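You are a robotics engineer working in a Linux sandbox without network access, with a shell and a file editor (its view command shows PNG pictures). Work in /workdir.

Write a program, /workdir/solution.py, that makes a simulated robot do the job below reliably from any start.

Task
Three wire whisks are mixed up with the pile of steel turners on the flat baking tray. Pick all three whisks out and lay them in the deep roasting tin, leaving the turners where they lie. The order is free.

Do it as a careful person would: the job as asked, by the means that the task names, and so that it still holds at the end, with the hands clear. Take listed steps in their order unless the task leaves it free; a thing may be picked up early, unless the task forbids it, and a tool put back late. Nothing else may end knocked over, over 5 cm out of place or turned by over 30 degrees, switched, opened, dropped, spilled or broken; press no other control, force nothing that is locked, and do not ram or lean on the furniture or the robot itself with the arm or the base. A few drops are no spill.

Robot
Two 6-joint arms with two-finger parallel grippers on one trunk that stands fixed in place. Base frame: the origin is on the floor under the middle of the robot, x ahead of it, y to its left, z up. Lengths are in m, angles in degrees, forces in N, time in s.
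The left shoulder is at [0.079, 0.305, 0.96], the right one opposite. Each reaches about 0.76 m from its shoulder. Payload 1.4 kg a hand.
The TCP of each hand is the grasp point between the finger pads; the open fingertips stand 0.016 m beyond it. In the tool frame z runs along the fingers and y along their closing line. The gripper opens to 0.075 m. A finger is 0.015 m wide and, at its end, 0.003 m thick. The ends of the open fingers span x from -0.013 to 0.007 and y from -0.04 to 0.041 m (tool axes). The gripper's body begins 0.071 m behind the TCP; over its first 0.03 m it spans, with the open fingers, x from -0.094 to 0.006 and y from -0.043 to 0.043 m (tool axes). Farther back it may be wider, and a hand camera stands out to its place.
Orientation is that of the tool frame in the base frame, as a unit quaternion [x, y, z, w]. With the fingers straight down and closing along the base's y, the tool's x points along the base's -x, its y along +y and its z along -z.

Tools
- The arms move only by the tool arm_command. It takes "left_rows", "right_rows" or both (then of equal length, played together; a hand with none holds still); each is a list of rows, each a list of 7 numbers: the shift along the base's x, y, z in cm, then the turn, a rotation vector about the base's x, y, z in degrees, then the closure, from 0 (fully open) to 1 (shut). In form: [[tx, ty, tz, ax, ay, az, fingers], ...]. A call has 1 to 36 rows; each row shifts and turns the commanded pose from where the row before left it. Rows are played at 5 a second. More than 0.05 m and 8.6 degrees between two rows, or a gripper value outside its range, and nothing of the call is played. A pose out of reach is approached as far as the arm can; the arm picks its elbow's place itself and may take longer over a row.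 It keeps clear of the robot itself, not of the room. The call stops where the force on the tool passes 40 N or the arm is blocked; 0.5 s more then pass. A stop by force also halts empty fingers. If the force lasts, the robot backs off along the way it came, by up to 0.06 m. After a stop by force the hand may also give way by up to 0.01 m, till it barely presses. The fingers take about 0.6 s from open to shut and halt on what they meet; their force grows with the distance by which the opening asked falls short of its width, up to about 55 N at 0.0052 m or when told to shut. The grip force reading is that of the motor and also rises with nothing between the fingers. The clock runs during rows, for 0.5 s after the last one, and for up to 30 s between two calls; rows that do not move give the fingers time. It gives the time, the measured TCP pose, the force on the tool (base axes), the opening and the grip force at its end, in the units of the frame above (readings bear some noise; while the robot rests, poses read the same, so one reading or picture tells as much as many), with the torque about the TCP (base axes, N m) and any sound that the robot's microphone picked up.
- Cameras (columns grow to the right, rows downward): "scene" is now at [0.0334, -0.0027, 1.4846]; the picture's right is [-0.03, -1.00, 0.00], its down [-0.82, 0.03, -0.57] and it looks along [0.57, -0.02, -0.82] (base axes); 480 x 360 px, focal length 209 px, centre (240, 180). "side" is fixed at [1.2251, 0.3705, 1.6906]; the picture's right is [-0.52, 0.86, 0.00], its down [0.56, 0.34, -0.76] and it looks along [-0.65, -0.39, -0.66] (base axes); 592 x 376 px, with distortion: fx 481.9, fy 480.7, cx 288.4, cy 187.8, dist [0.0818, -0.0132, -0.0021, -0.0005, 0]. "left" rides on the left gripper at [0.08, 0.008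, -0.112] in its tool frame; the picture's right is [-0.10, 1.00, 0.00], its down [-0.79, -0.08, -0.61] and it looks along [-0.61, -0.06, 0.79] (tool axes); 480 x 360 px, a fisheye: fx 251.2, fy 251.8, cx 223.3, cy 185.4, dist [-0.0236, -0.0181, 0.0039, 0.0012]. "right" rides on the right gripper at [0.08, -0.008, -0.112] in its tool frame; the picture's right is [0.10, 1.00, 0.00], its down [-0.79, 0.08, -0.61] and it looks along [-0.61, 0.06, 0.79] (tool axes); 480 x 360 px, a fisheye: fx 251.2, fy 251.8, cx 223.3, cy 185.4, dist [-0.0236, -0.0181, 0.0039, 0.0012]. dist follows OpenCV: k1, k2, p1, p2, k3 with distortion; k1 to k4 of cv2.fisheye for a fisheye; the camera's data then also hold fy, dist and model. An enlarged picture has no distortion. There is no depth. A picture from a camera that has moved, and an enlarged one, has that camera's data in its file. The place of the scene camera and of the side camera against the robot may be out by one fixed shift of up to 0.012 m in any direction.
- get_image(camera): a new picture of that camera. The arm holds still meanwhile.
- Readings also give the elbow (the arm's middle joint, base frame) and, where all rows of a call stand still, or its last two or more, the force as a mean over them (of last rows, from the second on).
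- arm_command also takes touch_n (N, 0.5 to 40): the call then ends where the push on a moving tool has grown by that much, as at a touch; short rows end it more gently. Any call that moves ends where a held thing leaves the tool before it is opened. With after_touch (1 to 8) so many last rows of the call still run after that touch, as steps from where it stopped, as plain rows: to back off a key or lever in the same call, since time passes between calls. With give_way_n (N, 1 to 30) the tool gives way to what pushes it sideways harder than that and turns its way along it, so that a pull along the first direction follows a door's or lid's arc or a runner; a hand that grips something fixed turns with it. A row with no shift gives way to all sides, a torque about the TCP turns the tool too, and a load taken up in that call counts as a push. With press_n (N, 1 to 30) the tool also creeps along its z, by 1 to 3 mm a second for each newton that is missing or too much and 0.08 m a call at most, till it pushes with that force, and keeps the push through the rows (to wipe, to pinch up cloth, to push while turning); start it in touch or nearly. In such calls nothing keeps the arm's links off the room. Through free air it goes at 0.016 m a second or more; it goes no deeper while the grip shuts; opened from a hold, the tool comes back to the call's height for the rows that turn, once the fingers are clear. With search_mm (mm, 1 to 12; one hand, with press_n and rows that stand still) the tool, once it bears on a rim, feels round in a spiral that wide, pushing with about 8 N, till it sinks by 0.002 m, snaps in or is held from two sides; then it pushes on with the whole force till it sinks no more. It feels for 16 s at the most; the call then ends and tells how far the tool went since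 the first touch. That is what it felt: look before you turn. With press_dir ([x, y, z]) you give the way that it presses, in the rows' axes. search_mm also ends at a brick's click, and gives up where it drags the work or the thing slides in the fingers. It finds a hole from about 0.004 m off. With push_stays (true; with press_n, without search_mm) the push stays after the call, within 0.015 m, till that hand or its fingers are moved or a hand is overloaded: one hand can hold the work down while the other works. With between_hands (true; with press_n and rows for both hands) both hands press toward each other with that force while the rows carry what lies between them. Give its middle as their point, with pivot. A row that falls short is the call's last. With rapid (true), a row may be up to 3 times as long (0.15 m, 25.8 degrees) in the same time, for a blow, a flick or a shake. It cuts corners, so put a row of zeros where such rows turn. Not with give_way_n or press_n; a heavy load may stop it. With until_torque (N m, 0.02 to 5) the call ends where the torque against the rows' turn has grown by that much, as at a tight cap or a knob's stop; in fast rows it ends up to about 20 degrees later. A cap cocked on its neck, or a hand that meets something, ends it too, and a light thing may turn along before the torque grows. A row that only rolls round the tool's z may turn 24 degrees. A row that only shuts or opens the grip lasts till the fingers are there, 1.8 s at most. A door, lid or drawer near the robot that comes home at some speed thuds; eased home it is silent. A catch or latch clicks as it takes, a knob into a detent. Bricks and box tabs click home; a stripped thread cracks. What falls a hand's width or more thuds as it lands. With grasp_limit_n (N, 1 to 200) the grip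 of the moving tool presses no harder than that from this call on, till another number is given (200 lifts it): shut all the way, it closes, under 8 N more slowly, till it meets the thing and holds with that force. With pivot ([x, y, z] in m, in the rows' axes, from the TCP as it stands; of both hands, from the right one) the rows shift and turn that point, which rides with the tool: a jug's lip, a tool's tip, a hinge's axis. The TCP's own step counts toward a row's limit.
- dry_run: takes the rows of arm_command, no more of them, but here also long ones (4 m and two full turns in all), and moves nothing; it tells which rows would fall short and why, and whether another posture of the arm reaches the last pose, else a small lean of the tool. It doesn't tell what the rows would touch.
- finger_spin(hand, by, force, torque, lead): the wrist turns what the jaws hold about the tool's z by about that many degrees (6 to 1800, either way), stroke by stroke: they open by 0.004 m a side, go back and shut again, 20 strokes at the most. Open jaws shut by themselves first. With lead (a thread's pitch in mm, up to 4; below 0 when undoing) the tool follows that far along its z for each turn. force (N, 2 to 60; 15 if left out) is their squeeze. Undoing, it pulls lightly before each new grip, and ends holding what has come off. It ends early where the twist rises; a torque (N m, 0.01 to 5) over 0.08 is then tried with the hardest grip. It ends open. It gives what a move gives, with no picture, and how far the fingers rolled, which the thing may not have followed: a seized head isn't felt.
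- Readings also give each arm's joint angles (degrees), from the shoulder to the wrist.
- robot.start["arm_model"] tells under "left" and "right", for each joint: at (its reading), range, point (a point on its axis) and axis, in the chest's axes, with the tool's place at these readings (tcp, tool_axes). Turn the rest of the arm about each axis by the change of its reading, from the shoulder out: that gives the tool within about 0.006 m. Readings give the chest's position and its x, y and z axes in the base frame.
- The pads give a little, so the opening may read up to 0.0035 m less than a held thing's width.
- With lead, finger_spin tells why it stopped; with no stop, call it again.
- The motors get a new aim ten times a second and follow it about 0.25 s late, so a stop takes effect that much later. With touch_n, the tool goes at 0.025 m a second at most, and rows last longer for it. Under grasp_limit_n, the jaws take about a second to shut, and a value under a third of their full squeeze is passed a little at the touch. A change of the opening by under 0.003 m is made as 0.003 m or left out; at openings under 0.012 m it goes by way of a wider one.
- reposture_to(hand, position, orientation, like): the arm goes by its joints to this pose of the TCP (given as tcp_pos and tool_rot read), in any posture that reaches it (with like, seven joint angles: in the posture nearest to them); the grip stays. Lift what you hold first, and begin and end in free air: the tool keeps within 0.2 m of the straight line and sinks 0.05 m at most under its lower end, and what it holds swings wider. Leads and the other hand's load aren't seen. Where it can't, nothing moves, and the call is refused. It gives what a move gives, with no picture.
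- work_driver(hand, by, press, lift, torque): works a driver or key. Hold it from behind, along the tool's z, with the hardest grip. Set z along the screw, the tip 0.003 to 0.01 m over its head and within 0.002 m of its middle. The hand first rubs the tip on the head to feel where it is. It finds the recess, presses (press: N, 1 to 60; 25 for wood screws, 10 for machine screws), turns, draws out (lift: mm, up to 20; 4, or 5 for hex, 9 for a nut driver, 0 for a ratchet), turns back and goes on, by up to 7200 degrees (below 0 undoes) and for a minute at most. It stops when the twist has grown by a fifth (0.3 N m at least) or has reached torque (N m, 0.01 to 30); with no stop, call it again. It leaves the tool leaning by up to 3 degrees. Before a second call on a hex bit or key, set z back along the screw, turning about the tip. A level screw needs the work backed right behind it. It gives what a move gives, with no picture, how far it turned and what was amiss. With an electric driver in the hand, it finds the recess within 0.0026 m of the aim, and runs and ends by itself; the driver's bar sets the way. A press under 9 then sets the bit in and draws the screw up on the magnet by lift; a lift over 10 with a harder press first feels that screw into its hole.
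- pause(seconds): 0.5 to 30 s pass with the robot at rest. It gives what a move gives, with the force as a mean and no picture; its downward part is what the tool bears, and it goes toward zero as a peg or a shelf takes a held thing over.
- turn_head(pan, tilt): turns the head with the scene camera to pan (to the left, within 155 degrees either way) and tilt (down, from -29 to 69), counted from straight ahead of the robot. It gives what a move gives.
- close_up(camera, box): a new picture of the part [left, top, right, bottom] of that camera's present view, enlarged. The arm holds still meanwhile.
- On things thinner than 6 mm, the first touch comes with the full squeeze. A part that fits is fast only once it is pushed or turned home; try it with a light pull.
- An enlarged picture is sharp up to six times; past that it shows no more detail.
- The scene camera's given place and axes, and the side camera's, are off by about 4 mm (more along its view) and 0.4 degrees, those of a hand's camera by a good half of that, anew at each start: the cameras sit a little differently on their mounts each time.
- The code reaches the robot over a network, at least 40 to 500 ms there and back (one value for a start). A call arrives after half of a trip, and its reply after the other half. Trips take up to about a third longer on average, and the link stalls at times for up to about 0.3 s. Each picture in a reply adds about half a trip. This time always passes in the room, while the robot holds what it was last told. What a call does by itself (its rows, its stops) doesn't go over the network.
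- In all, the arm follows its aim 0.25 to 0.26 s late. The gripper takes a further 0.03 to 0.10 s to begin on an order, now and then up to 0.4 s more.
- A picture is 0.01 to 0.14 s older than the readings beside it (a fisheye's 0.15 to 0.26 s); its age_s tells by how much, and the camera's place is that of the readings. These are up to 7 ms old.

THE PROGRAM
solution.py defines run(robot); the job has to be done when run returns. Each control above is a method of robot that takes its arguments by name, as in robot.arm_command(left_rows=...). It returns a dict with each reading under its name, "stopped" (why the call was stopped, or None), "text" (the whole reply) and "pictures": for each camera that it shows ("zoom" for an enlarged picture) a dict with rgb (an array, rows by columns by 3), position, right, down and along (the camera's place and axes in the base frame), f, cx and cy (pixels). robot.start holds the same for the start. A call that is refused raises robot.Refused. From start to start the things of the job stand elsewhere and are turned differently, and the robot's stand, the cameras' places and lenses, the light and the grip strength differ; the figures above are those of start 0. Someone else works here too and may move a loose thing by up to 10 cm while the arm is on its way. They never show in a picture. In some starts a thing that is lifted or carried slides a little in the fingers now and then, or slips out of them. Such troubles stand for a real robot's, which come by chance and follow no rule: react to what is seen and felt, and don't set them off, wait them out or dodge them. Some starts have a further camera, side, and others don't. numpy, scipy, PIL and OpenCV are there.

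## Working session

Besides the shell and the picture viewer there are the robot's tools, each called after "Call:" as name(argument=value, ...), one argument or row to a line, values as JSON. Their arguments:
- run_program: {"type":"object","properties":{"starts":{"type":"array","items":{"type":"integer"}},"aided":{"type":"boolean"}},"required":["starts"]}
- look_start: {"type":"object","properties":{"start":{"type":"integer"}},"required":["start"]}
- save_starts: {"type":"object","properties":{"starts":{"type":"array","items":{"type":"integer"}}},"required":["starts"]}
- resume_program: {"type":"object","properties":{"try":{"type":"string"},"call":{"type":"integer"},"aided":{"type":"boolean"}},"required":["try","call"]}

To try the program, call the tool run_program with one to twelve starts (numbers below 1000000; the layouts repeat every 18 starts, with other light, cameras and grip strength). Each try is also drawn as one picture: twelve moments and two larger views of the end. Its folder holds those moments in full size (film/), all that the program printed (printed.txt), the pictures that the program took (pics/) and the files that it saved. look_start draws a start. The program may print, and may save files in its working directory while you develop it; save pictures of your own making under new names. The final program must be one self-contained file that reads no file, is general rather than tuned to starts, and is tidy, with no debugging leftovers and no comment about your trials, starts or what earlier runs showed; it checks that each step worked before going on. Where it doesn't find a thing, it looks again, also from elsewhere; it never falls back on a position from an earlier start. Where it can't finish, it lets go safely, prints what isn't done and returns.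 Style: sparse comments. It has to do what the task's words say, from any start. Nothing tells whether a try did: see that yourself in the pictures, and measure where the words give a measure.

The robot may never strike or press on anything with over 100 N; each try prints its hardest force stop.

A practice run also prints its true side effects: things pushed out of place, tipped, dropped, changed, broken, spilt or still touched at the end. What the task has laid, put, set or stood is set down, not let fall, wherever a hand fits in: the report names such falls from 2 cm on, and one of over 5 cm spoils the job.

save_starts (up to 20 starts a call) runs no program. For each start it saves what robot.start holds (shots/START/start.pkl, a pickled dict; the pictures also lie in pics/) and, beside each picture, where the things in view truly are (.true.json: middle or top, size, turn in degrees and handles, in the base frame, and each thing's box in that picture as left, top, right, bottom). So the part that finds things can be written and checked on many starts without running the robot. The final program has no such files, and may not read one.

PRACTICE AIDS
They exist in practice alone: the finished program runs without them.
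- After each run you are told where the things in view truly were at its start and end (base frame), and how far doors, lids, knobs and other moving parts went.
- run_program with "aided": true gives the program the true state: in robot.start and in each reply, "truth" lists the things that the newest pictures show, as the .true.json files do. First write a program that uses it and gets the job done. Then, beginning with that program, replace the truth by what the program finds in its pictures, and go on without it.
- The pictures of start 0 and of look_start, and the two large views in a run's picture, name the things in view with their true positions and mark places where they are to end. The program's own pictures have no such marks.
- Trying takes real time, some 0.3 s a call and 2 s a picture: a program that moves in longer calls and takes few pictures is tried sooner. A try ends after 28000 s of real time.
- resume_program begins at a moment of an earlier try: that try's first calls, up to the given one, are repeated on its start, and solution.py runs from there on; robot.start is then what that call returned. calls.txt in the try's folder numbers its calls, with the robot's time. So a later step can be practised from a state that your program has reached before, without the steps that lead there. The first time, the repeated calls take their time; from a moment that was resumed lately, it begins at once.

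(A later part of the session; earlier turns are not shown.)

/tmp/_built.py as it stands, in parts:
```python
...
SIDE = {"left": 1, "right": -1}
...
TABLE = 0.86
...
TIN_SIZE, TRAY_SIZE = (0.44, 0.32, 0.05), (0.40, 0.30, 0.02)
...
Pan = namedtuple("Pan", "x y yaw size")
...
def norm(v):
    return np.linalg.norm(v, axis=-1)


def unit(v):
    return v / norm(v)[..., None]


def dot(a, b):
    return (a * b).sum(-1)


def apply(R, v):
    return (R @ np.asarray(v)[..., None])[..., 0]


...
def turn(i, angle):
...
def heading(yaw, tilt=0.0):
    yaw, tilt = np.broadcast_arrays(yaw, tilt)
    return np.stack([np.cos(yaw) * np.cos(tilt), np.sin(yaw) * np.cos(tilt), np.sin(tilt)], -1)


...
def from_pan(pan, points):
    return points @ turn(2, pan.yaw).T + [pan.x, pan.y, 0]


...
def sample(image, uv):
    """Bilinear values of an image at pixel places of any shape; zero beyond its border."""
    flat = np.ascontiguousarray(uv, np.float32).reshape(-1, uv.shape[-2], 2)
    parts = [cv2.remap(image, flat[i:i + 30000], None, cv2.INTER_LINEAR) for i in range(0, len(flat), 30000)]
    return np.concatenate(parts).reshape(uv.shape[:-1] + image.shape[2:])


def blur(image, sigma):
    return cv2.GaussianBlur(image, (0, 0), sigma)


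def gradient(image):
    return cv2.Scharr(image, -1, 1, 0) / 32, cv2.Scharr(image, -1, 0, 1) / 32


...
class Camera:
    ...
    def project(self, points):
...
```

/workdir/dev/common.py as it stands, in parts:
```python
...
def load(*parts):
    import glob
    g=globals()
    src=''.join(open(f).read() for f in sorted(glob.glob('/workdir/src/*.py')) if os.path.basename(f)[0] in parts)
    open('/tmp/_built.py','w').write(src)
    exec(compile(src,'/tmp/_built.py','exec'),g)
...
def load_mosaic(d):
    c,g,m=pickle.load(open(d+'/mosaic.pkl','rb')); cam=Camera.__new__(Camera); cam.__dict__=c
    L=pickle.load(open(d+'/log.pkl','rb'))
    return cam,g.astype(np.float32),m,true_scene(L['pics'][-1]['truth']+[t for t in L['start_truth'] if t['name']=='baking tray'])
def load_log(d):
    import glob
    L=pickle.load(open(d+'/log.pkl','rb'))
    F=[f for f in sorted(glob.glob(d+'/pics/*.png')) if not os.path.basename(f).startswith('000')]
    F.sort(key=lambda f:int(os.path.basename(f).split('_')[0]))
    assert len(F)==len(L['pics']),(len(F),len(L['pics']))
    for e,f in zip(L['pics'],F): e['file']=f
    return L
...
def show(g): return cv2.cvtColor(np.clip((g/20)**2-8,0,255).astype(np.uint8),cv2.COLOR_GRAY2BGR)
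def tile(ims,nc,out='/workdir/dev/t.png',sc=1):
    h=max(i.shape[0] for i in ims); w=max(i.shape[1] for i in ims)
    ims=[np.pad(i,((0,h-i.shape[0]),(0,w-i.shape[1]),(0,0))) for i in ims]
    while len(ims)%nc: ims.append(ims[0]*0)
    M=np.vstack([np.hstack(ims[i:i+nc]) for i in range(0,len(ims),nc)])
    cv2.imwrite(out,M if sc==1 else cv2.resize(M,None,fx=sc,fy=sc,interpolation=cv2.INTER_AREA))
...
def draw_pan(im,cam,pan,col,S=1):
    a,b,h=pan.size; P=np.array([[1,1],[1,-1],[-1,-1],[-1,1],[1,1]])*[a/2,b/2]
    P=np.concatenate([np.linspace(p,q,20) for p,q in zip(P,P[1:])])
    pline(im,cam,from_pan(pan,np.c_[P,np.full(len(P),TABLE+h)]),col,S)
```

```bash
cd /workdir && cat dev/e_aided.py dev/e_data.py dev/recorder.py dev/common.py
```

```text
def true_whisk(t):
    a=heading(np.radians(t['yaw']),np.radians(t['tilt'])); return Whisk(np.array(t['centre'])-a*LENGTH/2,a)
def dproj(c,p):
    d=np.array(p)-c['position']; z=d@c['along']
    return np.array([c['cx']+c['f']*(d@c['right'])/z, c['cy']+c['f']*(d@c['down'])/z]),z
class Eyes:
    def __init__(s,robot): s.robot=robot; s.tin=s.tray=None
    def zoom(s,cam,centre,size):
        c=s.robot.start['pictures'][cam]; (u,v),z=dproj(c,centre); H,W=c['rgb'].shape[:2]
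        w=c['f']*size/2/z; h=w*H/W; u=np.clip(u,w,W-w); v=np.clip(v,h,H-h)
        return s.robot.close_up(camera=cam,box=[float(u-w),float(v-h),float(u+w),float(v+h)])
    def survey(s,tray=True):
        T=s.robot.get_image(camera='scene')['truth']
        for t in (s.robot.start['truth'] if s.tin is None else [])+T:
            if t['name']=='sheet': s.tin=Pan(*t['top'][:2],np.radians(t['yaw']),TIN_SIZE)
            if t['name']=='baking tray': s.tray=Pan(*t['centre'][:2],np.radians(t['yaw']),TRAY_SIZE)
        if tray: s.zoom('scene',[s.tray.x,s.tray.y,.88],.52)
        s.zoom('scene',[s.tin.x,s.tin.y,.88],.62)
        return Scene(s.tin,s.tray,[true_whisk(t) for t in T if t['name']=='whisk'])
    def from_hand(s,hand,pose,guess):
        T=s.robot.get_image(camera=hand)['truth']
        W=[in_tool(pose,true_whisk(t)) for t in T if t['name']=='whisk']
        W=[w for w in W if apart(w,guess)<.12]
        return min(W,key=lambda w:apart(w,guess)) if W else None

class Job:
    def __init__(s,robot): s.robot=robot; s.arms=Arms(robot); s.eyes=Eyes(robot); s.scene=None
    def say(s,*a): print('t%.0f'%s.arms.reading['t'],*a)
    def err(s,hand,goal,tag):
        s.say(tag,hand,'off mm',((s.arms.pose(hand).p-goal.p)*1000).round(1),'lag',((s.arms.pose(hand).p-s.arms.aim[hand].p)*1000).round(1),'deg',np.degrees(rotvec(s.arms.pose(hand).R@goal.R.T)).round(1),'F',s.arms.reading[hand+'_wrist_force'],'w',s.arms.opening(hand),s.arms.reading[hand+'_grip_force'])
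    def route(s,hand,goal,held=None,obstacles=None,scene=None):
        s.arms.follow({hand:plan_route(scene or s.scene,hand,s.arms.aim[hand],goal,held,obstacles)},0.8 if held is not None else 1)
    def look(s,hand,guess,tag):
        s.robot.tag=tag; s.robot.guess=guess
        w=s.eyes.from_hand(hand,s.arms.pose(hand),guess)
        s.say(tag,'seen',None if w is None else (((w.butt-guess.butt)*1000).round(0),np.degrees(w.axis-guess.axis).round(1)))
        return w
    def start(s):
        a=s.arms
        a.follow({h:a.line(h,Pose(np.r_[a.aim[h].p[:2],1.0],a.aim[h].R)) for h in SIDE})
        t=np.linspace(0,1,200)[:,None]
        a.follow({h:forward(h,inverse(h,a.aim[h])*(1-t)+t*inverse(h,parked(h))) for h in SIDE})
    def transfer(s,pick):
        a=s.arms; hand=pick.hand; held=pick.held
        a.closure[hand]=1-PICK_OPENING/FULL_OPENING
        s.route(hand,backed(pick.pose,APPROACH))
        a.move(hand,backed(pick.pose,.05))
        w=s.look(hand,in_tool(a.pose(hand),pick.whisk),'hover')
        if w is None or apart(in_base(a.pose(hand),w),pick.whisk)>.012:
            a.move(hand,backed(pick.pose,APPROACH)); raise Setback('moved')
        s.scene=s.scene.without(pick.whisk)
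        a.move(hand,a.corrected(hand,pick.pose),.4); s.err(hand,pick.pose,'down')
        a.settle(hand,pick.pose); s.err(hand,pick.pose,'settled')
        s.look(hand,held,'around')
        a.set_opening(hand,0); s.err(hand,pick.pose,'shut')
        a.move(hand,backed(pick.pose,APPROACH)); s.err(hand,backed(pick.pose,APPROACH),'lifted')
        if a.opening(hand)<.008: raise Setback('empty')
        s.look(hand,held,'held')
        place=plan_place(s.scene,hand,held); ho=plan_handover(s.scene,hand,held)
        if ho.cost+HANDOVER_COST<place.cost:
            taker=OTHER[hand]
            s.route(hand,ho.giver_pose,held); s.err(hand,ho.giver_pose,'offer')
            s.look(hand,held,'offered')
            W=in_base(a.pose(hand),held); goal=tool_pose(W,ho.taken,ho.roll)
            a.closure[taker]=1-PASS_OPENING/FULL_OPENING
            s.route(taker,backed(goal,.08),None,np.concatenate([a.points(hand),spine(W,SPINE)]))
            a.move(taker,backed(goal,.05))
            w=s.look(taker,in_tool(a.pose(taker),W),'facing')
            if w is None or a.opening(hand)<.008: raise Setback('lost')
            a.move(taker,a.corrected(taker,goal),.4); a.settle(taker,goal); s.err(taker,goal,'take')
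            s.look(taker,ho.taken,'taking')
            s.robot.tag='both'; s.eyes.zoom('scene',goal.p,.35)
            a.set_opening(taker,0); s.err(taker,goal,'taken')
            a.set_opening(hand,RELEASE_OPENING); s.err(hand,ho.giver_pose,'given')
            a.move(hand,backed(a.aim[hand],.08))
            s.route(hand,parked(hand),None,np.concatenate([a.points(taker),spine(W,SPINE)]))
            hand,held=taker,ho.taken
            s.look(hand,held,'held2')
            place=plan_place(s.scene,hand,held)
        for k in range(3):
            s.route(hand,place.above,held); s.err(hand,place.above,'above')
            s.look(hand,held,'above')
            s.robot.tag='tin'; sc=s.eyes.survey(False)
            if np.hypot(sc.tin.x-s.scene.tin.x,sc.tin.y-s.scene.tin.y)<.008: break
            s.say('tin moved',sc.tin)
            W=in_base(a.pose(hand),held)
            s.scene=Scene(sc.tin,sc.tray,[w for w in sc.whisks if apart(w,W)>.05]); place=plan_place(s.scene,hand,held)
        a.move(hand,Pose(place.pose.p+.25*(place.above.p-place.pose.p),place.pose.R)); s.err(hand,place.pose,'near')
        a.move(hand,a.corrected(hand,Pose(place.pose.p-.006*Z,place.pose.R)),.3); s.err(hand,place.pose,'set')
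        s.look(hand,held,'set')
        a.set_opening(hand,RELEASE_OPENING); s.err(hand,place.pose,'open')
        s.look(hand,held,'open')
        a.move(hand,backed(place.pose,.06)); a.move(hand,place.above)
        s.scene.whisks.append(place.whisk)
        s.route(hand,parked(hand))
    def run(s):
        s.start()
        for k in range(8):
            s.robot.tag='survey'; s.scene=sc=s.eyes.survey()
            s.say('scene',sc.tin[:3],[(along(w,.146).round(3).tolist(),round(np.degrees(np.arctan2(w.axis[1],w.axis[0]))),round(np.degrees(np.arcsin(w.axis[2])))) for w in sc.whisks])
            todo=[w for w in sc.whisks if outside(sc.tin,spine(w,np.array([0,LENGTH]))).max()>0]
            if not todo: return
            pick=min((plan_pick(sc,w,h) for w in todo for h in SIDE),key=lambda p:p.cost)
            if pick.cost>100: s.say('unreachable'); return
            try: s.transfer(pick)
            except Setback as e:
                s.say('SETBACK',e,s.arms.reading['text'])
                for h in SIDE:
                    if norm(s.arms.aim[h].p-parked(h).p)>.03:
                        s.arms.set_opening(h,PICK_OPENING)
                        if s.arms.aim[h].p[2]<.96: s.arms.move(h,backed(s.arms.aim[h],.07))
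                        s.route(h,parked(h))
def run(robot):
    rec=Recorder(robot)
    try: Job(rec).run()
    finally: rec.save()
def run(robot):
    rec=Recorder(robot); a=Arms(rec)
    a.follow({h:a.line(h,Pose(np.r_[a.aim[h].p[:2],1.0],a.aim[h].R)) for h in SIDE})
    t=np.linspace(0,1,200)[:,None]
    a.follow({h:forward(h,inverse(h,a.aim[h])*(1-t)+t*inverse(h,parked(h))) for h in SIDE})
    whole=rec.get_image(camera='scene')['pictures']['scene']
    region=np.stack(grid(np.linspace(.28,.98,15),np.linspace(-.63,.7,28),[.885]),-1)
    cam,g,m=enlarged(rec,'scene',whole,region,800)
    pickle.dump((cam.__dict__,g.astype(np.float16),m),open('mosaic.pkl','wb'))
    rec.save()
import pickle
class Recorder:
    def __init__(s,robot):
        s._r=robot; s.start=robot.start; s.Refused=robot.Refused; s.log=[]; s.tag=''; s.guess=None; s.n=0; s.state=None; s.moves=[]
    def __getattr__(s,name):
        f=getattr(s._r,name)
        def call(**kw):
            r=f(**kw); s.n+=1
            if 'left_tcp_pos' in r: s.state={k:v for k,v in r.items() if k not in('pictures','truth')}; s.moves.append((s.n,name,kw,s.state,r.get('truth')))
            for cam,pic in r.get('pictures',{}).items():
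                s.log.append(dict(n=s.n,tag=s.tag,cam=kw.get('camera',cam),box=kw.get('box'),zoom=cam=='zoom',pic={k:v for k,v in pic.items() if k!='rgb'},truth=r.get('truth'),state=s.state,guess=None if s.guess is None else tuple(s.guess)))
            return r
        return call
    def save(s): pickle.dump(dict(pics=s.log,moves=s.moves,start_truth=s.start.get('truth')),open('log.pkl','wb'))
import json,os,pickle,time,sys
def load(*parts):
    import glob
    g=globals()
    src=''.join(open(f).read() for f in sorted(glob.glob('/workdir/src/*.py')) if os.path.basename(f)[0] in parts)
    open('/tmp/_built.py','w').write(src)
    exec(compile(src,'/tmp/_built.py','exec'),g)
def true_whisk(t):
    tilt=np.radians(t['tilt']); a=heading(np.radians(t['yaw']),tilt); c=np.array(t['centre'])
    return Whisk(c-a*LENGTH/2,a)
def true_scene(T):
    tin=[t for t in T if t['name']=='sheet']; tray=[t for t in T if t['name']=='baking tray']
    return Scene(Pan(*tin[0]['top'][:2],np.radians(tin[0]['yaw']),TIN_SIZE) if tin else None,Pan(*tray[0]['centre'][:2],np.radians(tray[0]['yaw']),TRAY_SIZE) if tray else None,[true_whisk(t) for t in T if t['name']=='whisk'])
def load_mosaic(d):
    c,g,m=pickle.load(open(d+'/mosaic.pkl','rb')); cam=Camera.__new__(Camera); cam.__dict__=c
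    L=pickle.load(open(d+'/log.pkl','rb'))
    return cam,g.astype(np.float32),m,true_scene(L['pics'][-1]['truth']+[t for t in L['start_truth'] if t['name']=='baking tray'])
def load_log(d):
    import glob
    L=pickle.load(open(d+'/log.pkl','rb'))
    F=[f for f in sorted(glob.glob(d+'/pics/*.png')) if not os.path.basename(f).startswith('000')]
    F.sort(key=lambda f:int(os.path.basename(f).split('_')[0]))
    assert len(F)==len(L['pics']),(len(F),len(L['pics']))
    for e,f in zip(L['pics'],F): e['file']=f
    return L
def picture(e): return dict(e['pic'],rgb=cv2.imread(e['file'])[:,:,::-1])
def show(g): return cv2.cvtColor(np.clip((g/20)**2-8,0,255).astype(np.uint8),cv2.COLOR_GRAY2BGR)
def tile(ims,nc,out='/workdir/dev/t.png',sc=1):
    h=max(i.shape[0] for i in ims); w=max(i.shape[1] for i in ims)
    ims=[np.pad(i,((0,h-i.shape[0]),(0,w-i.shape[1]),(0,0))) for i in ims]
    while len(ims)%nc: ims.append(ims[0]*0)
    M=np.vstack([np.hstack(ims[i:i+nc]) for i in range(0,len(ims),nc)])
    cv2.imwrite(out,M if sc==1 else cv2.resize(M,None,fx=sc,fy=sc,interpolation=cv2.INTER_AREA))
def pline(im,cam,P,col,S=1):
    cv2.polylines(im,[np.round(((cam.project(P)+.5)*S-.5)*16).clip(-1e6,1e6).astype(np.int32)],False,col,1,cv2.LINE_AA,4)
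def draw_whisk(im,cam,w,col,S=1):
    n=unit(np.cross(w.axis,w.butt-cam.position))
    for s in(np.linspace(0,NECK,20),np.linspace(NECK,LENGTH,30)):
        P=along(w,s); r=radius(s)[:,None]
        pline(im,cam,np.concatenate([P+r*n,(P-r*n)[::-1],(P+r*n)[:1]]),col,S)
def draw_pan(im,cam,pan,col,S=1):
    a,b,h=pan.size; P=np.array([[1,1],[1,-1],[-1,-1],[-1,1],[1,1]])*[a/2,b/2]
    P=np.concatenate([np.linspace(p,q,20) for p,q in zip(P,P[1:])])
    pline(im,cam,from_pan(pan,np.c_[P,np.full(len(P),TABLE+h)]),col,S)
```

```bash
cd /workdir && cat dev/t1.py; cat > dev/t2.py <<'E'
exec(open('/workdir/dev/common.py').read()); load('a','b','c')
ims=[]
for s in (0,3):
    cam,g,m,sc=load_mosaic(f'runs/006_start{s}')
    im=show(g); print(g.shape)
    ims.append(im)
tile(ims,1)
E
python3 dev/t2.py; ls runs/006_start10 runs/006_start8
```

```text
exec(open('/workdir/dev/common.py').read()); load('a','b','c')
ims=[]
for s in (7,3):
    cam,g,m,sc=load_mosaic(f'runs/006_start{s}')
    x,y=np.meshgrid(np.arange(1.0,.24,-.001),np.arange(.72,-.65,-.001),indexing='ij')
    uv=cam.project(np.stack([x,y,0*x+.893],-1))
    r=sample(g,uv)
    D=blur(r,.7)-blur(r,2.); gx,gy=gradient(D)
    a,b,E=blur(gx*gx-gy*gy,2),blur(2*gx*gy,2),blur(gx*gx+gy*gy,2)
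    print(np.percentile(E[sample(m.astype(np.float32),uv)>.99],[10,25,50,75,90,99]))
    eps=1.0
    hsv=np.stack([(np.arctan2(b,a)%(2*np.pi))/(2*np.pi)*180,0*a+255,np.hypot(a,b)/(E+eps)*255],-1).astype(np.uint8)
    ims+=[show(r),cv2.cvtColor(hsv,cv2.COLOR_HSV2BGR)]
tile(ims,2,sc=.7)
(550, 1646)
(879, 1571)
runs/006_start10:
film
film.png
pics
printed.txt
solution.py

runs/006_start8:
film
film.png
pics
printed.txt
solution.py
```

View /workdir/dev/t.png

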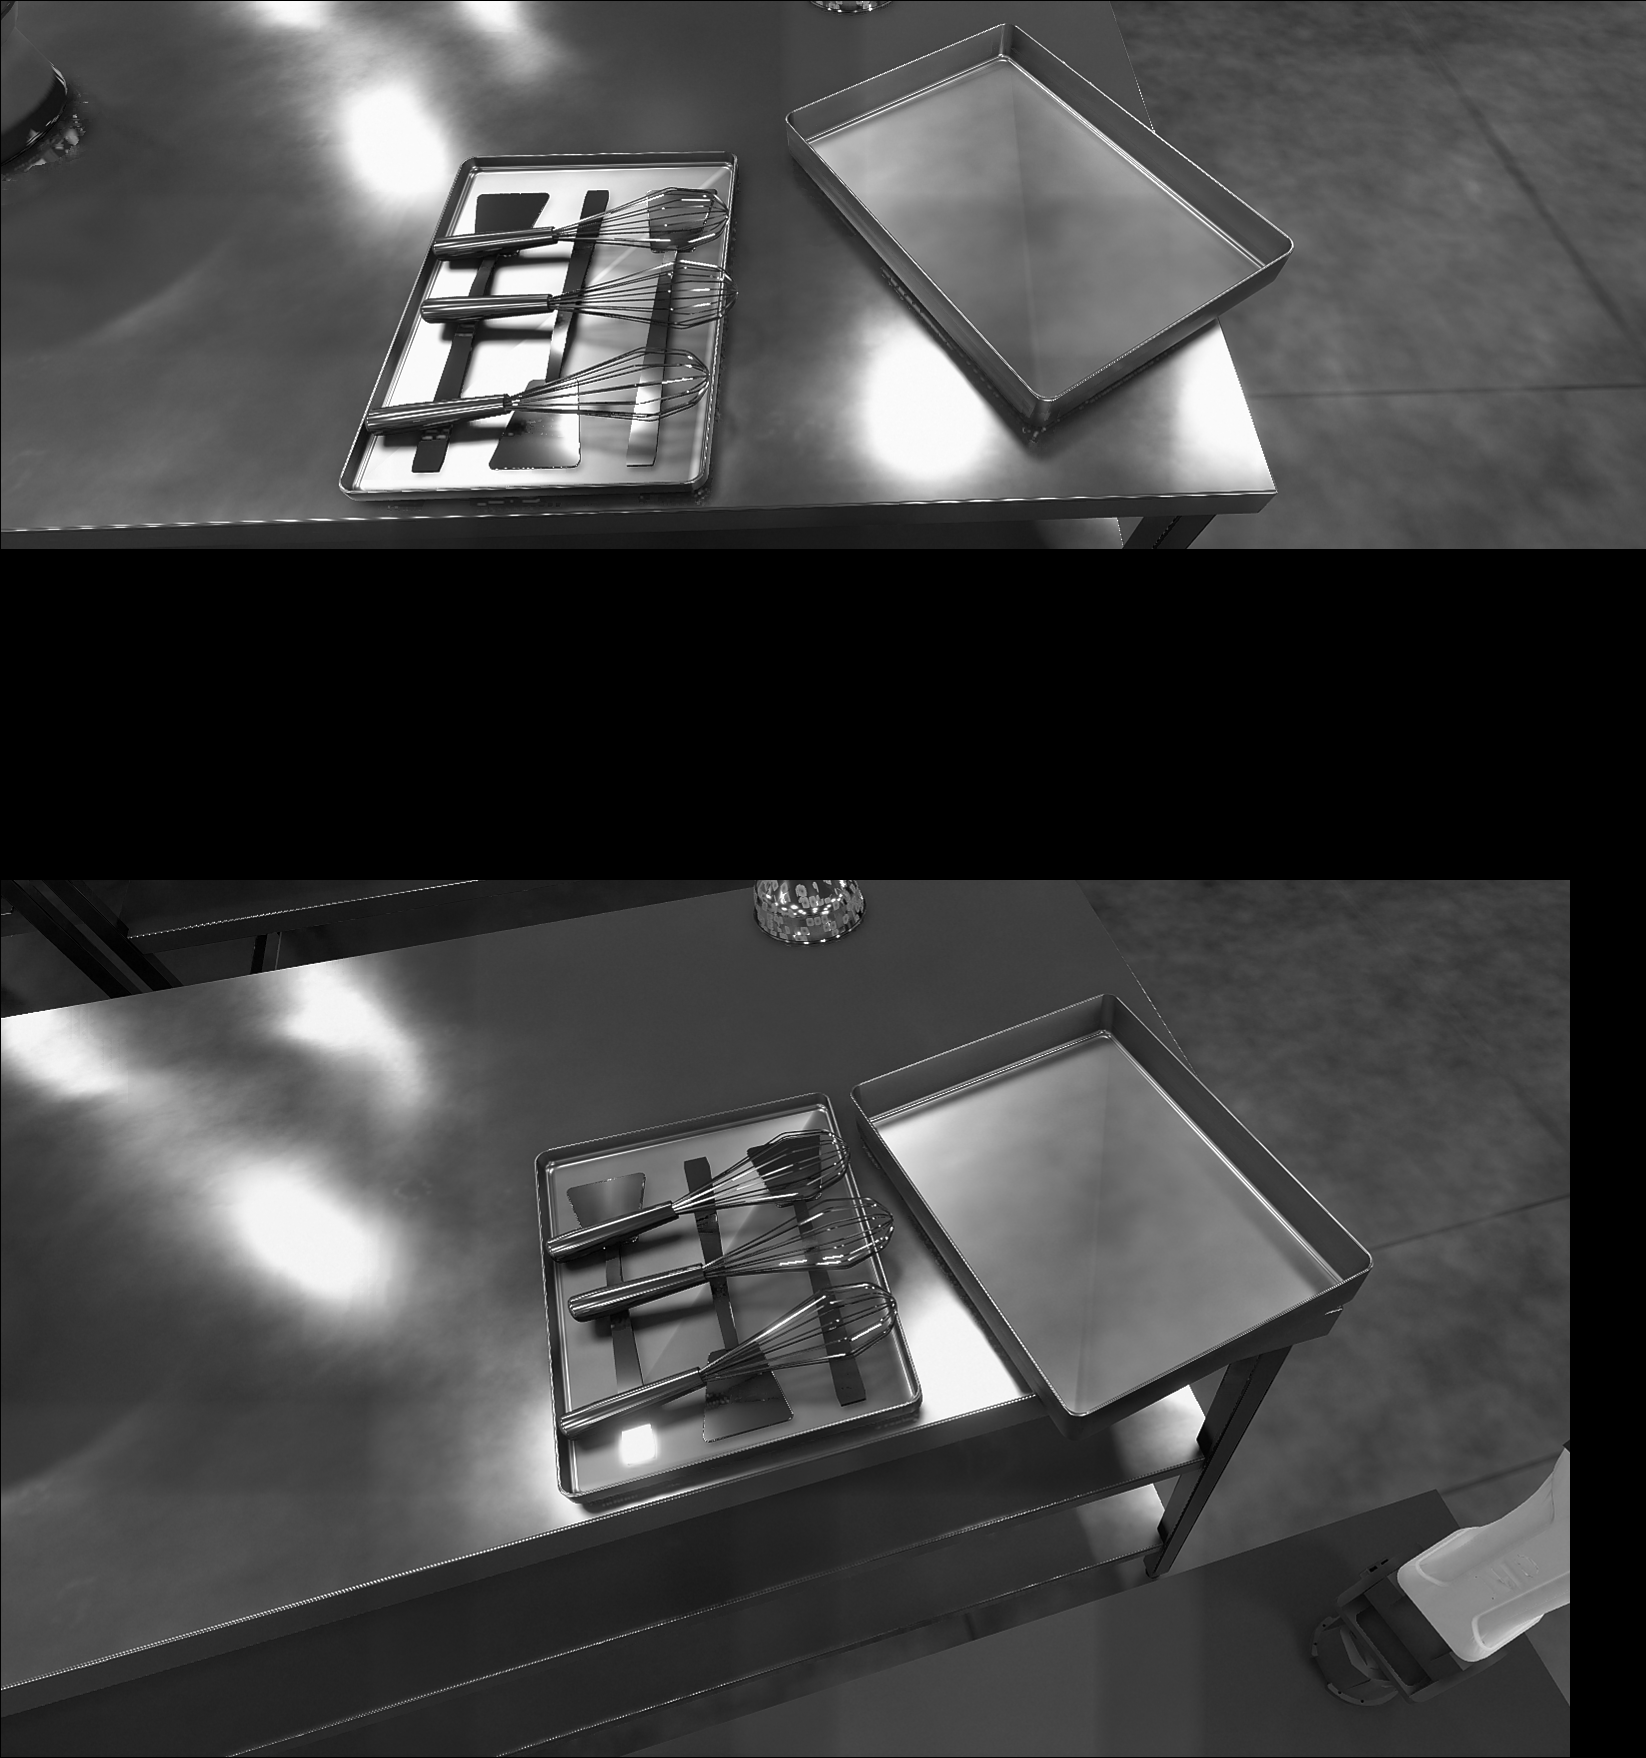

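```bash
cd /workdir && for s in 8 9 10 14 17; do echo == $s; tail -5 runs/006_start$s/printed.txt; ls runs/006_start$s/pics | wc -l; done; cat runs/006_start0/calls.txt | head -20
```

```text
== 8
           ~~~~~~~~~~~~^^
Refused: -0.0013333333333334085 is not a number from 0 to 1
8
== 9
           ~~~~~~~~~~~~^^
Refused: -0.0013333333333334085 is not a number from 0 to 1
8
== 10
           ~~~~~~~~~~~~^^
Refused: -0.0013333333333334085 is not a number from 0 to 1
8
== 14
           ~~~~~~~~~~~~^^
Refused: -0.0013333333333334085 is not a number from 0 to 1
8
== 17
           ~~~~~~~~~~~~^^
Refused: -0.0013333333333334085 is not a number from 0 to 1
8
1 1.6 s arm_command
2 6.0 s arm_command
3 6.1 s get_image
4 6.5 s close_up
5 6.8 s close_up
6 7.1 s close_up
7 7.4 s close_up
8 7.7 s close_up
9 8.0 s close_up
10 8.3 s close_up
11 8.6 s close_up
```

```bash
cd /workdir && cat > dev/t2.py <<'E'
exec(open('/workdir/dev/common.py').read()); load('a','b','c')
L=load_log('runs/005_start1')
ims=[]
for i,e in enumerate(L['pics']):
    if e['cam'] in SIDE:
        print(i,e['tag'],e['cam'])
        im=cv2.imread(e['file']); cv2.putText(im,f"{i} {e['tag']}",(5,15),0,.5,(0,255,255),1); ims.append(im)
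tile(ims[:12],4)
E
python3 dev/t2.py | tr '\n' ';'
```

```text
3 hover left;4 around left;5 held left;6 offered left;7 facing right;11 hover left;12 around left;13 held left;14 offered left;15 facing right;19 hover left;20 around left;24 hover left;25 around left;29 hover left;30 around left;34 hover left;35 around left;39 hover left;40 around left;44 hover left;45 around left;
```

View /workdir/dev/t.png

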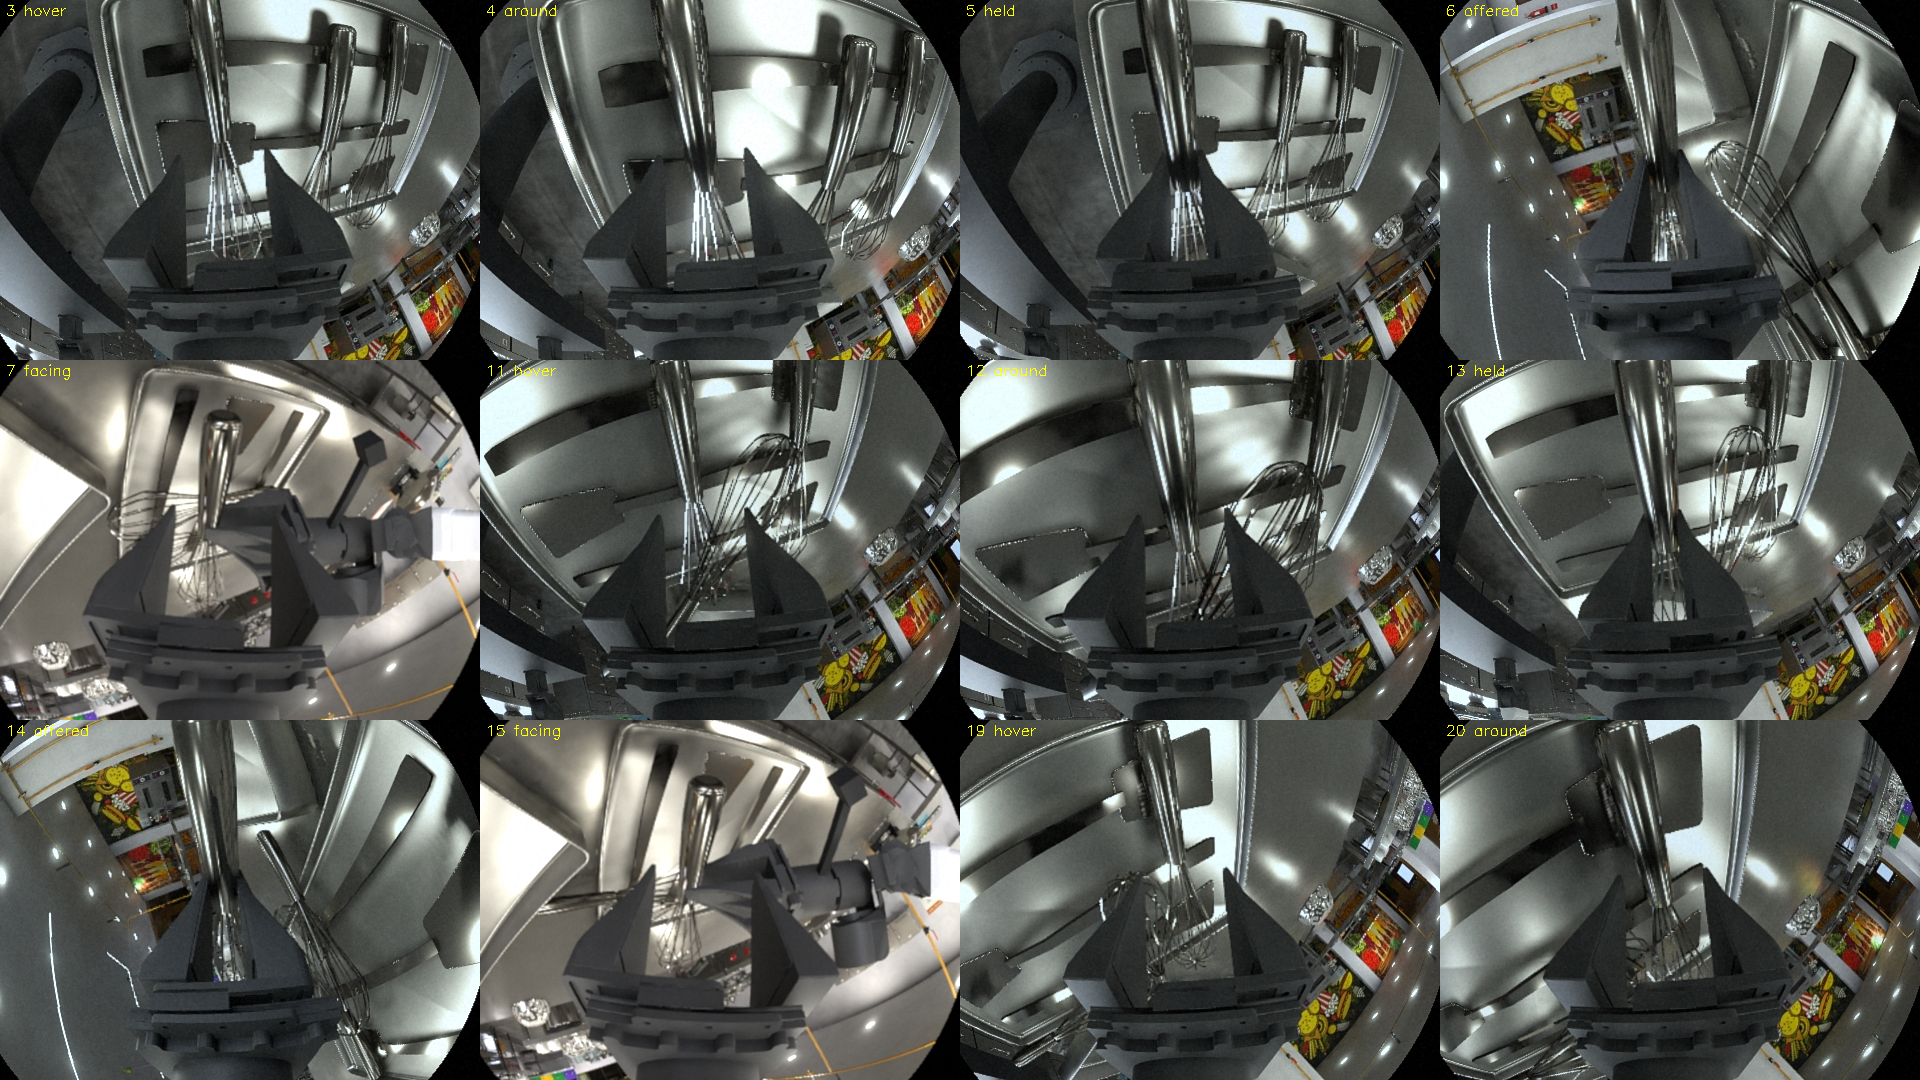

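```bash
cd /workdir && cat > src/b2_find.py <<'E'
class View:
    """A picture reduced to the direction and the clearness of its lines."""

    def __init__(self, camera, values, usable):
        self.camera, self.values = camera, values
        self.usable = cv2.erode(usable.astype(np.float32), np.ones((7, 7)), borderValue=0)
        gx, gy = gradient(blur(values, 0.7) - blur(values, 2))
        tensor = np.dstack([gy * gy - gx * gx, -2 * gx * gy, gx * gx + gy * gy])
        smooth = blur(tensor, 1.8)
        grain = self.grain = np.percentile(smooth[self.usable > 0, 2], 25) + 0.02
        self.lines = smooth[..., :2] / (smooth[..., 2:] + 6 * grain) * self.usable[..., None]
        self.slopes = np.dstack(gradient(blur(values, 0.6))) * self.usable[..., None] / (12 * np.sqrt(grain))

    def agreement(self, uv, tangent):
        """From 0 to 1: how clearly the lines at these pixels run along the given unit tangents."""
        lines = sample(self.lines, uv)
        clearness = np.hypot(lines[..., 0], lines[..., 1]) + 1e-6
        x, y = tangent[..., 0], tangent[..., 1]
        return clearness * np.exp(10 * ((lines[..., 0] * (x * x - y * y) + lines[..., 1] * 2 * x * y) / clearness - 1))

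    def edge(self, uv, tangent):
        slopes = sample(self.slopes, uv)
        across = np.abs(slopes[..., 0] * tangent[..., 1] - slopes[..., 1] * tangent[..., 0])
        return across / (1 + across + 2 * np.abs(dot(slopes, tangent)))

    def trace(self, curves):
        """Pixel places and unit tangents at the middles of the pieces of curves in space."""
        uv = self.camera.project(curves).astype(np.float32)
        step = np.diff(uv, axis=-2)
        return uv[..., :-1, :] + step / 2, step / (norm(step)[..., None] + 1e-6)


class Plan:
    """The lines of a view as if they lay in one level plane, sorted by direction."""
    CELL, DIRECTIONS = 0.004, 60

    def __init__(self, view, low, high, z):
        self.low, self.z = np.array(low), z
        x, y = np.meshgrid(*(np.arange(a, b, self.CELL / 2) for a, b in zip(low, high)))
        points = np.stack([x, y, np.full_like(x, z)], -1)
        uv = view.camera.project(points)
        (ux, vx), (uy, vy) = (np.moveaxis(view.camera.project(points + 0.001 * a) - uv, -1, 0) for a in (X, Y))
        lines = sample(view.lines, uv)
        slant = np.arctan2(lines[..., 1], lines[..., 0]) / 2
        du, dv = np.cos(slant), np.sin(slant)
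        direction = np.arctan2(ux * dv - vx * du, vy * du - uy * dv).astype(np.float32)
        self.angles = np.arange(2 * self.DIRECTIONS) * np.pi / self.DIRECTIONS
        self.layers = [cv2.pyrDown(norm(lines) * np.exp(20 * (np.cos(2 * (direction - np.float32(a))) - 1)))
                       for a in self.angles[:self.DIRECTIONS]]

    def stroke(self, i, length):
        """How well a line of that length and of the i-th direction, centred on each cell, is borne out."""
        half = int(length / self.CELL / 2)
        kernel = np.zeros((2 * half + 1,) * 2, np.float32)
        cells = np.rint(np.linspace(-half, half, 4 * half)[:, None] * heading(self.angles[i])[:2]).astype(int) + half
        np.add.at(kernel, (cells[:, 1], cells[:, 0]), 1 / len(cells))
        return cv2.filter2D(self.layers[i % self.DIRECTIONS], -1, kernel, borderType=cv2.BORDER_CONSTANT).clip(0)

    def shifted(self, layer, offset):
        return cv2.warpAffine(layer, np.c_[np.eye(2), -offset[:2] / self.CELL], layer.shape[::-1])

    def peaks(self, scores, count, spacing):
        """Places and directions of the best local maxima."""
        scores = np.array(scores)
        best, which = scores.max(0), scores.argmax(0)
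        size = int(spacing / self.CELL) * 2 + 1
        rows, columns = np.nonzero((best >= cv2.dilate(best, np.ones((size, size)))) & (best > 0))
        order = np.argsort(-best[rows, columns])[:count]
        return [(np.r_[self.low + self.CELL * np.array([c, r]), self.z], self.angles[which[r, c]], best[r, c])
                for r, c in zip(rows[order], columns[order])]


def climb(score, spread, rounds=10, count=200):
    """Cross-entropy search round zero: the best offset and its score."""
    rng = np.random.default_rng(0)
    mean, cover = np.zeros(len(spread)), np.diag(np.square(spread))
    best = (-np.inf, mean)
    for _ in range(rounds):
        tries = np.vstack([mean, best[1], rng.multivariate_normal(mean, cover, count)])
        values = score(tries)
        elite = tries[np.argsort(-values)[:count // 10]]
        best = (values.max(), elite[0])
        cover = 0.25 * cover + 0.75 * (elite - mean).T @ (elite - mean) / len(elite)
        mean = elite.mean(0)
    return best[1], best[0]


def rim_score(view, size, x, y, yaw, z):
    corners = np.array([[1, 1], [1, -1], [-1, -1], [-1, 1], [1, 1]]) * np.array(size[:2]) / 2
    sides = np.moveaxis(np.linspace(corners[:-1], corners[1:], 32)[2:-2], 0, 1) @ np.eye(2, 3)
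    curves = apply(turn(2, yaw)[:, None, None], sides) + np.stack([x, y, z], -1)[:, None, None]
    uv, tangent = view.trace(curves)
    normal = tangent[..., ::-1] * [1, -1]
    edges = np.maximum(view.edge(uv + normal, tangent), view.edge(uv - normal, tangent))
    return np.sqrt((view.agreement(uv, tangent) * (1 + edges) / 2).mean(-1)).mean(-1)


def fit_pan(view, guess):
    start = np.array([*guess[:3], TABLE + guess.size[2]])
    offset, score = climb(lambda d: rim_score(view, guess.size, *(start + d).T) - 0.01 * (d[:, 3] / 0.012)**2,
                          [0.005, 0.005, 0.02, 0.008], 8, 120)
    return Pan(*(start + offset)[:3], guess.size), score, offset[3]


def find_pans(view, size, low, high):
    """Pans of a size with their scores, the likeliest first."""
    plan = Plan(view, low, high, TABLE + size[2])
    count, scores = plan.DIRECTIONS, []
    for i in range(count):
        sides = []
        for j, length, width in ((i, size[0], size[1]), (i + count // 2, size[1], size[0])):
            stroke = np.sqrt(cv2.dilate(plan.stroke(j, length - 0.04), np.ones((3, 3))))
            sides += [plan.shifted(stroke, heading(plan.angles[j] + np.pi / 2) * side * width / 2) for side in (-1, 1)]
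        scores.append(np.mean(sides, 0))
    return sorted((fit_pan(view, Pan(*p[:2], yaw, size)) + (v,) for p, yaw, v in plan.peaks(scores, 6, 0.015)), key=lambda f: -f[1])

E
cat > dev/t3.py <<'E'
exec(open('/workdir/dev/common.py').read()); load('a','b','c')
ims=[]
for s in (0,2,3,4,5,7,11):
    cam,g,m,sc=load_mosaic(f'runs/006_start{s}')
    t0=time.time(); v=View(cam,g,m); im=show(g); print('start',s,'grain',v.grain)
    for size,true in((TIN_SIZE,sc.tin),(TRAY_SIZE,sc.tray)):
        F=find_pans(v,size,(.2,-.66),(1.02,.74))
        print('  ',[(np.round(1000*(f[0].x-true.x)).item(),np.round(1000*(f[0].y-true.y)).item(),round(float((np.degrees(f[0].yaw-true.yaw)+90)%180-90),1),round(float(f[1]),2),round(f[2]*1000),round(float(f[3]),2)) for f in F[:4]])
        draw_pan(im,cam,F[0][0],(0,255,0))
    print(time.time()-t0)
    ims.append(im)
tile(ims,2,sc=.55)
E
python3 dev/t3.py
```

```text
start 0 grain 0.09815125
   [(3.0, 3.0, -0.2, 0.93, 3, 0.95), (-189.0, 75.0, 58.4, 0.61, 4, 0.63), (-144.0, 436.0, -34.0, 0.61, -16, 0.62), (-143.0, 464.0, -33.7, 0.6, -16, 0.6)]
   [(-1.0, 1.0, 0.3, 0.9, 4, 0.93), (112.0, -449.0, 31.8, 0.85, 4, 0.95), (189.0, -421.0, 31.9, 0.69, -14, 0.72), (-67.0, -47.0, 89.9, 0.64, 1, 0.66)]
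2.6956284046173096
start 2 grain 0.7412481
   [(-5.0, -5.0, 0.3, 0.87, 6, 0.9), (-54.0, -8.0, 0.2, 0.79, -5, 0.82), (-61.0, 37.0, -0.3, 0.62, 14, 0.63), (-45.0, -72.0, -88.9, 0.6, -10, 0.62)]
   [(-5.0, 2.0, 0.1, 0.84, 1, 0.89), (68.0, -419.0, 86.3, 0.77, 29, 0.76), (-46.0, -5.0, 0.7, 0.75, 14, 0.83), (0.0, -52.0, -0.7, 0.65, -3, 0.7)]
2.360440731048584
start 3 grain 0.1331106
   [(2.0, 2.0, -0.3, 0.93, 0, 0.97), (3.0, 2.0, -0.3, 0.93, 0, 0.81), (-31.0, -11.0, -0.4, 0.72, -10, 0.74), (-66.0, -10.0, -0.2, 0.69, 6, 0.73)]
   [(-29.0, -367.0, 11.7, 0.93, -3, 0.97), (-19.0, 4.0, 0.0, 0.87, 0, 0.91), (-126.0, 1.0, 0.0, 0.71, 5, 0.73), (36.0, -354.0, 11.7, 0.7, -4, 0.72)]
3.7443554401397705
start 4 grain 0.76545775
   [(6.0, 5.0, -0.2, 0.9, -1, 0.94), (-46.0, 12.0, -0.1, 0.8, -4, 0.83), (-267.0, 333.0, 7.0, 0.69, 16, 0.72), (-250.0, -3.0, -83.1, 0.6, 3, 0.63)]
   [(183.0, -357.0, -7.2, 0.92, 2, 0.97), (-19.0, 7.0, 0.1, 0.85, 0, 0.91), (-94.0, 10.0, 0.1, 0.72, -9, 0.73), (236.0, -365.0, -7.1, 0.66, 6, 0.71)]
3.1162068843841553
start 5 grain 0.55141896
   [(-5.0, 1.0, -0.2, 0.89, 4, 0.92), (-52.0, 14.0, -0.4, 0.71, 1, 0.74), (-134.0, 392.0, 13.6, 0.62, 19, 0.64), (-132.0, 433.0, 14.5, 0.59, 18, 0.63)]
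   [(29.0, -429.0, -14.2, 0.92, 6, 0.96), (-11.0, 1.0, -0.2, 0.84, 11, 0.92), (-97.0, 6.0, 1.1, 0.7, -14, 0.75), (92.0, -445.0, -14.2, 0.67, 6, 0.71)]
2.175647258758545
start 7 grain 0.11647281
   [(2.0, -1.0, -0.2, 0.93, -1, 0.96), (-51.0, -13.0, -0.1, 0.83, -2, 0.85), (-182.0, 368.0, -14.1, 0.67, -31, 0.62), (-243.0, 319.0, -12.7, 0.63, 9, 0.72)]
   [(160.0, -368.0, 12.7, 0.94, 4, 0.97), (-7.0, 1.0, 0.2, 0.91, 0, 0.95), (-96.0, 3.0, 0.2, 0.69, -5, 0.71), (33.0, -41.0, -87.2, 0.68, -8, 0.71)]
2.12996506690979
start 11 grain 0.7973121
   [(5.0, -1.0, -0.9, 0.87, 5, 0.92), (-46.0, -4.0, -0.7, 0.78, 2, 0.84), (-1.0, 43.0, -1.6, 0.75, 9, 0.8), (-92.0, 380.0, 85.6, 0.72, 3, 0.77)]
   [(4.0, -398.0, -86.8, 0.8, 21, 0.84), (8.0, 1.0, -0.5, 0.79, 5, 0.86), (3.0, -397.0, -86.8, 0.79, 22, 0.88), (14.0, -48.0, -0.9, 0.67, -10, 0.72)]
2.2023520469665527
```

```bash
cd /workdir && cat > dev/t2.py <<'E'
exec(open('/workdir/dev/common.py').read()); load('a','b','c')
# profile of line evidence against height along the walls of the fitted pans
for s in (0,2,3,4,7,11):
    cam,g,m,sc=load_mosaic(f'runs/006_start{s}')
    v=View(cam,g,m)
    tin,score,dz=fit_pan(v,sc.tin)
    for name,pan in(('tin',tin),('tray',Pan(sc.tray.x+tin.x-sc.tin.x,sc.tray.y+tin.y-sc.tin.y,sc.tray.yaw,TRAY_SIZE))):
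        size=pan.size
        corners = np.array([[1, 1], [1, -1], [-1, -1], [-1, 1], [1, 1]]) * np.array(size[:2]) / 2
        sides = np.moveaxis(np.linspace(corners[:-1], corners[1:], 32)[2:-2], 0, 1) @ np.eye(2, 3)
        hs=np.arange(size[2]+.012,-.025,-.003)
        if s in(0,): print('h      ',' '.join('%3d'%round(h*1000) for h in hs))
        if s in (0,3,4):
          for k in range(4):
            row=[]
            for h in hs:
                uv,t=v.trace(from_pan(pan,sides[k])+Z*(TABLE+h+dz))
                row.append(v.agreement(uv,t).mean())
            mid=from_pan(pan,sides[k].mean(0)); n=unit(mid-[pan.x,pan.y,0]); d=mid+Z*.88-cam.position
            print(s,name[:3],'%+.1f'%(n@d/-d[2]),' '.join('%3d'%round(r*99) for r in row))
E
python3 dev/t2.py
```

```text
h        62  59  56  53  50  47  44  41  38  35  32  29  26  23  20  17  14  11   8   5   2  -1  -4  -7 -10 -13 -16 -19 -22
0 tin -0.3  77  79  81  84  86  88  89  87  78  63  48  48  61  74  83  86  84  84  83  81  77  74  70  62  53  46  42  39  31
0 tin -0.5  87  89  90  94  94  94  94  88  72  62  60  60  65  76  83  86  88  90  91  89  85  79  73  66  56  51  49  48  42
0 tin +1.1  53  91  95  95  95  95  95  86  40   3   1   1   1   1  11  56  86  93  94  94  95  95  94  90  88  76  61  37  16
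0 tin +1.0  19  72  89  95  96  96  96  92  52   4   1   2   5  12  21  44  79  95  98  98  98  97  97  97  94  83  52  19   9
h        32  29  26  23  20  17  14  11   8   5   2  -1  -4  -7 -10 -13 -16 -19 -22
0 tra +1.1  45  85  94  95  96  96  96  98  99  99  99  99  98  96  81  32   7  13  34
0 tra -0.2  69  68  69  71  72  75  75  75  73  70  65  60  52  49  46  39  33  27  23
0 tra -0.5  86  89  90  91  92  94  93  92  89  83  71  48  35  40  54  67  80  87  90
0 tra +0.7  11  64  89  92  92  91  86  82  80  79  75  70  66  64  59  55  44  25   8
3 tin -0.4  77  84  88  93  95  96  96  95  91  76  41  11   9  21  33  45  51  52  54  53  52  50  44  39  32  23  13   9  10
3 tin -0.3  87  87  89  91  92  93  93  92  87  76  66  67  74  81  85  86  88  89  87  83  79  73  65  58  53  44  39  37  38
3 tin +1.1  11  71  93  94  93  92  88  48   2   0   0   0   1   2   7  49  88  96  96  88  85  92  94  92  84  76  65  34  15
3 tin +0.8  19  73  95  98  98  98  98  89  39   7   6   3   2   2   4  17  58  89  96  97  98  98  98  97  95  85  56  18   2
3 tra +1.3  18  71  84  83  82  82  88  96  98  98  98  97  94  69  24  10  11  25  39
3 tra +0.0  67  66  67  68  67  66  65  63  67  68  66  61  60  65  68  62  57  60  66
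3 tra -0.6  79  84  84  84  86  89  90  78  54  47  42  44  51  61  72  83  88  90  89
3 tra +0.5  90  91  88  84  83  82  77  78  81  80  76  77  78  75  73  70  62  50  29
4 tin +1.5   6  47  76  81  86  87  79  27   1   0   1   1   1   3   6  24  70  92  96  97  97  96  93  81  37   6   3   3   2
4 tin +0.4  82  91  94  95  96  95  95  92  87  73  50  25   8   3   4  16  44  70  84  90  93  94  94  94  92  90  90  89  88
4 tin -0.8   4  50  84  90  93  93  91  71  17   2   6  10   8   4   3   5  15  43  59  62  59  50  35  24  24  24  22  22  22
4 tin +0.2  96  96  96  97  97  97  97  97  96  96  96  95  94  91  90  89  88  87  87  88  88  87  88  89  90  90  90  90  89
4 tra +1.1   2  24  63  74  77  79  78  81  93  96  97  97  96  94  82  45   7   1   3
4 tra -0.1  75  77  75  72  71  69  69  66  63  63  62  57  54  52  50  46  42  36  28
4 tra -0.5  26  50  58  48  41  42  52  66  76  73  59  52  47  36  21  10   6   9  17
4 tra +0.6  84  92  93  94  90  80  71  72  76  76  74  69  66  62  55  43  24   9   3
```

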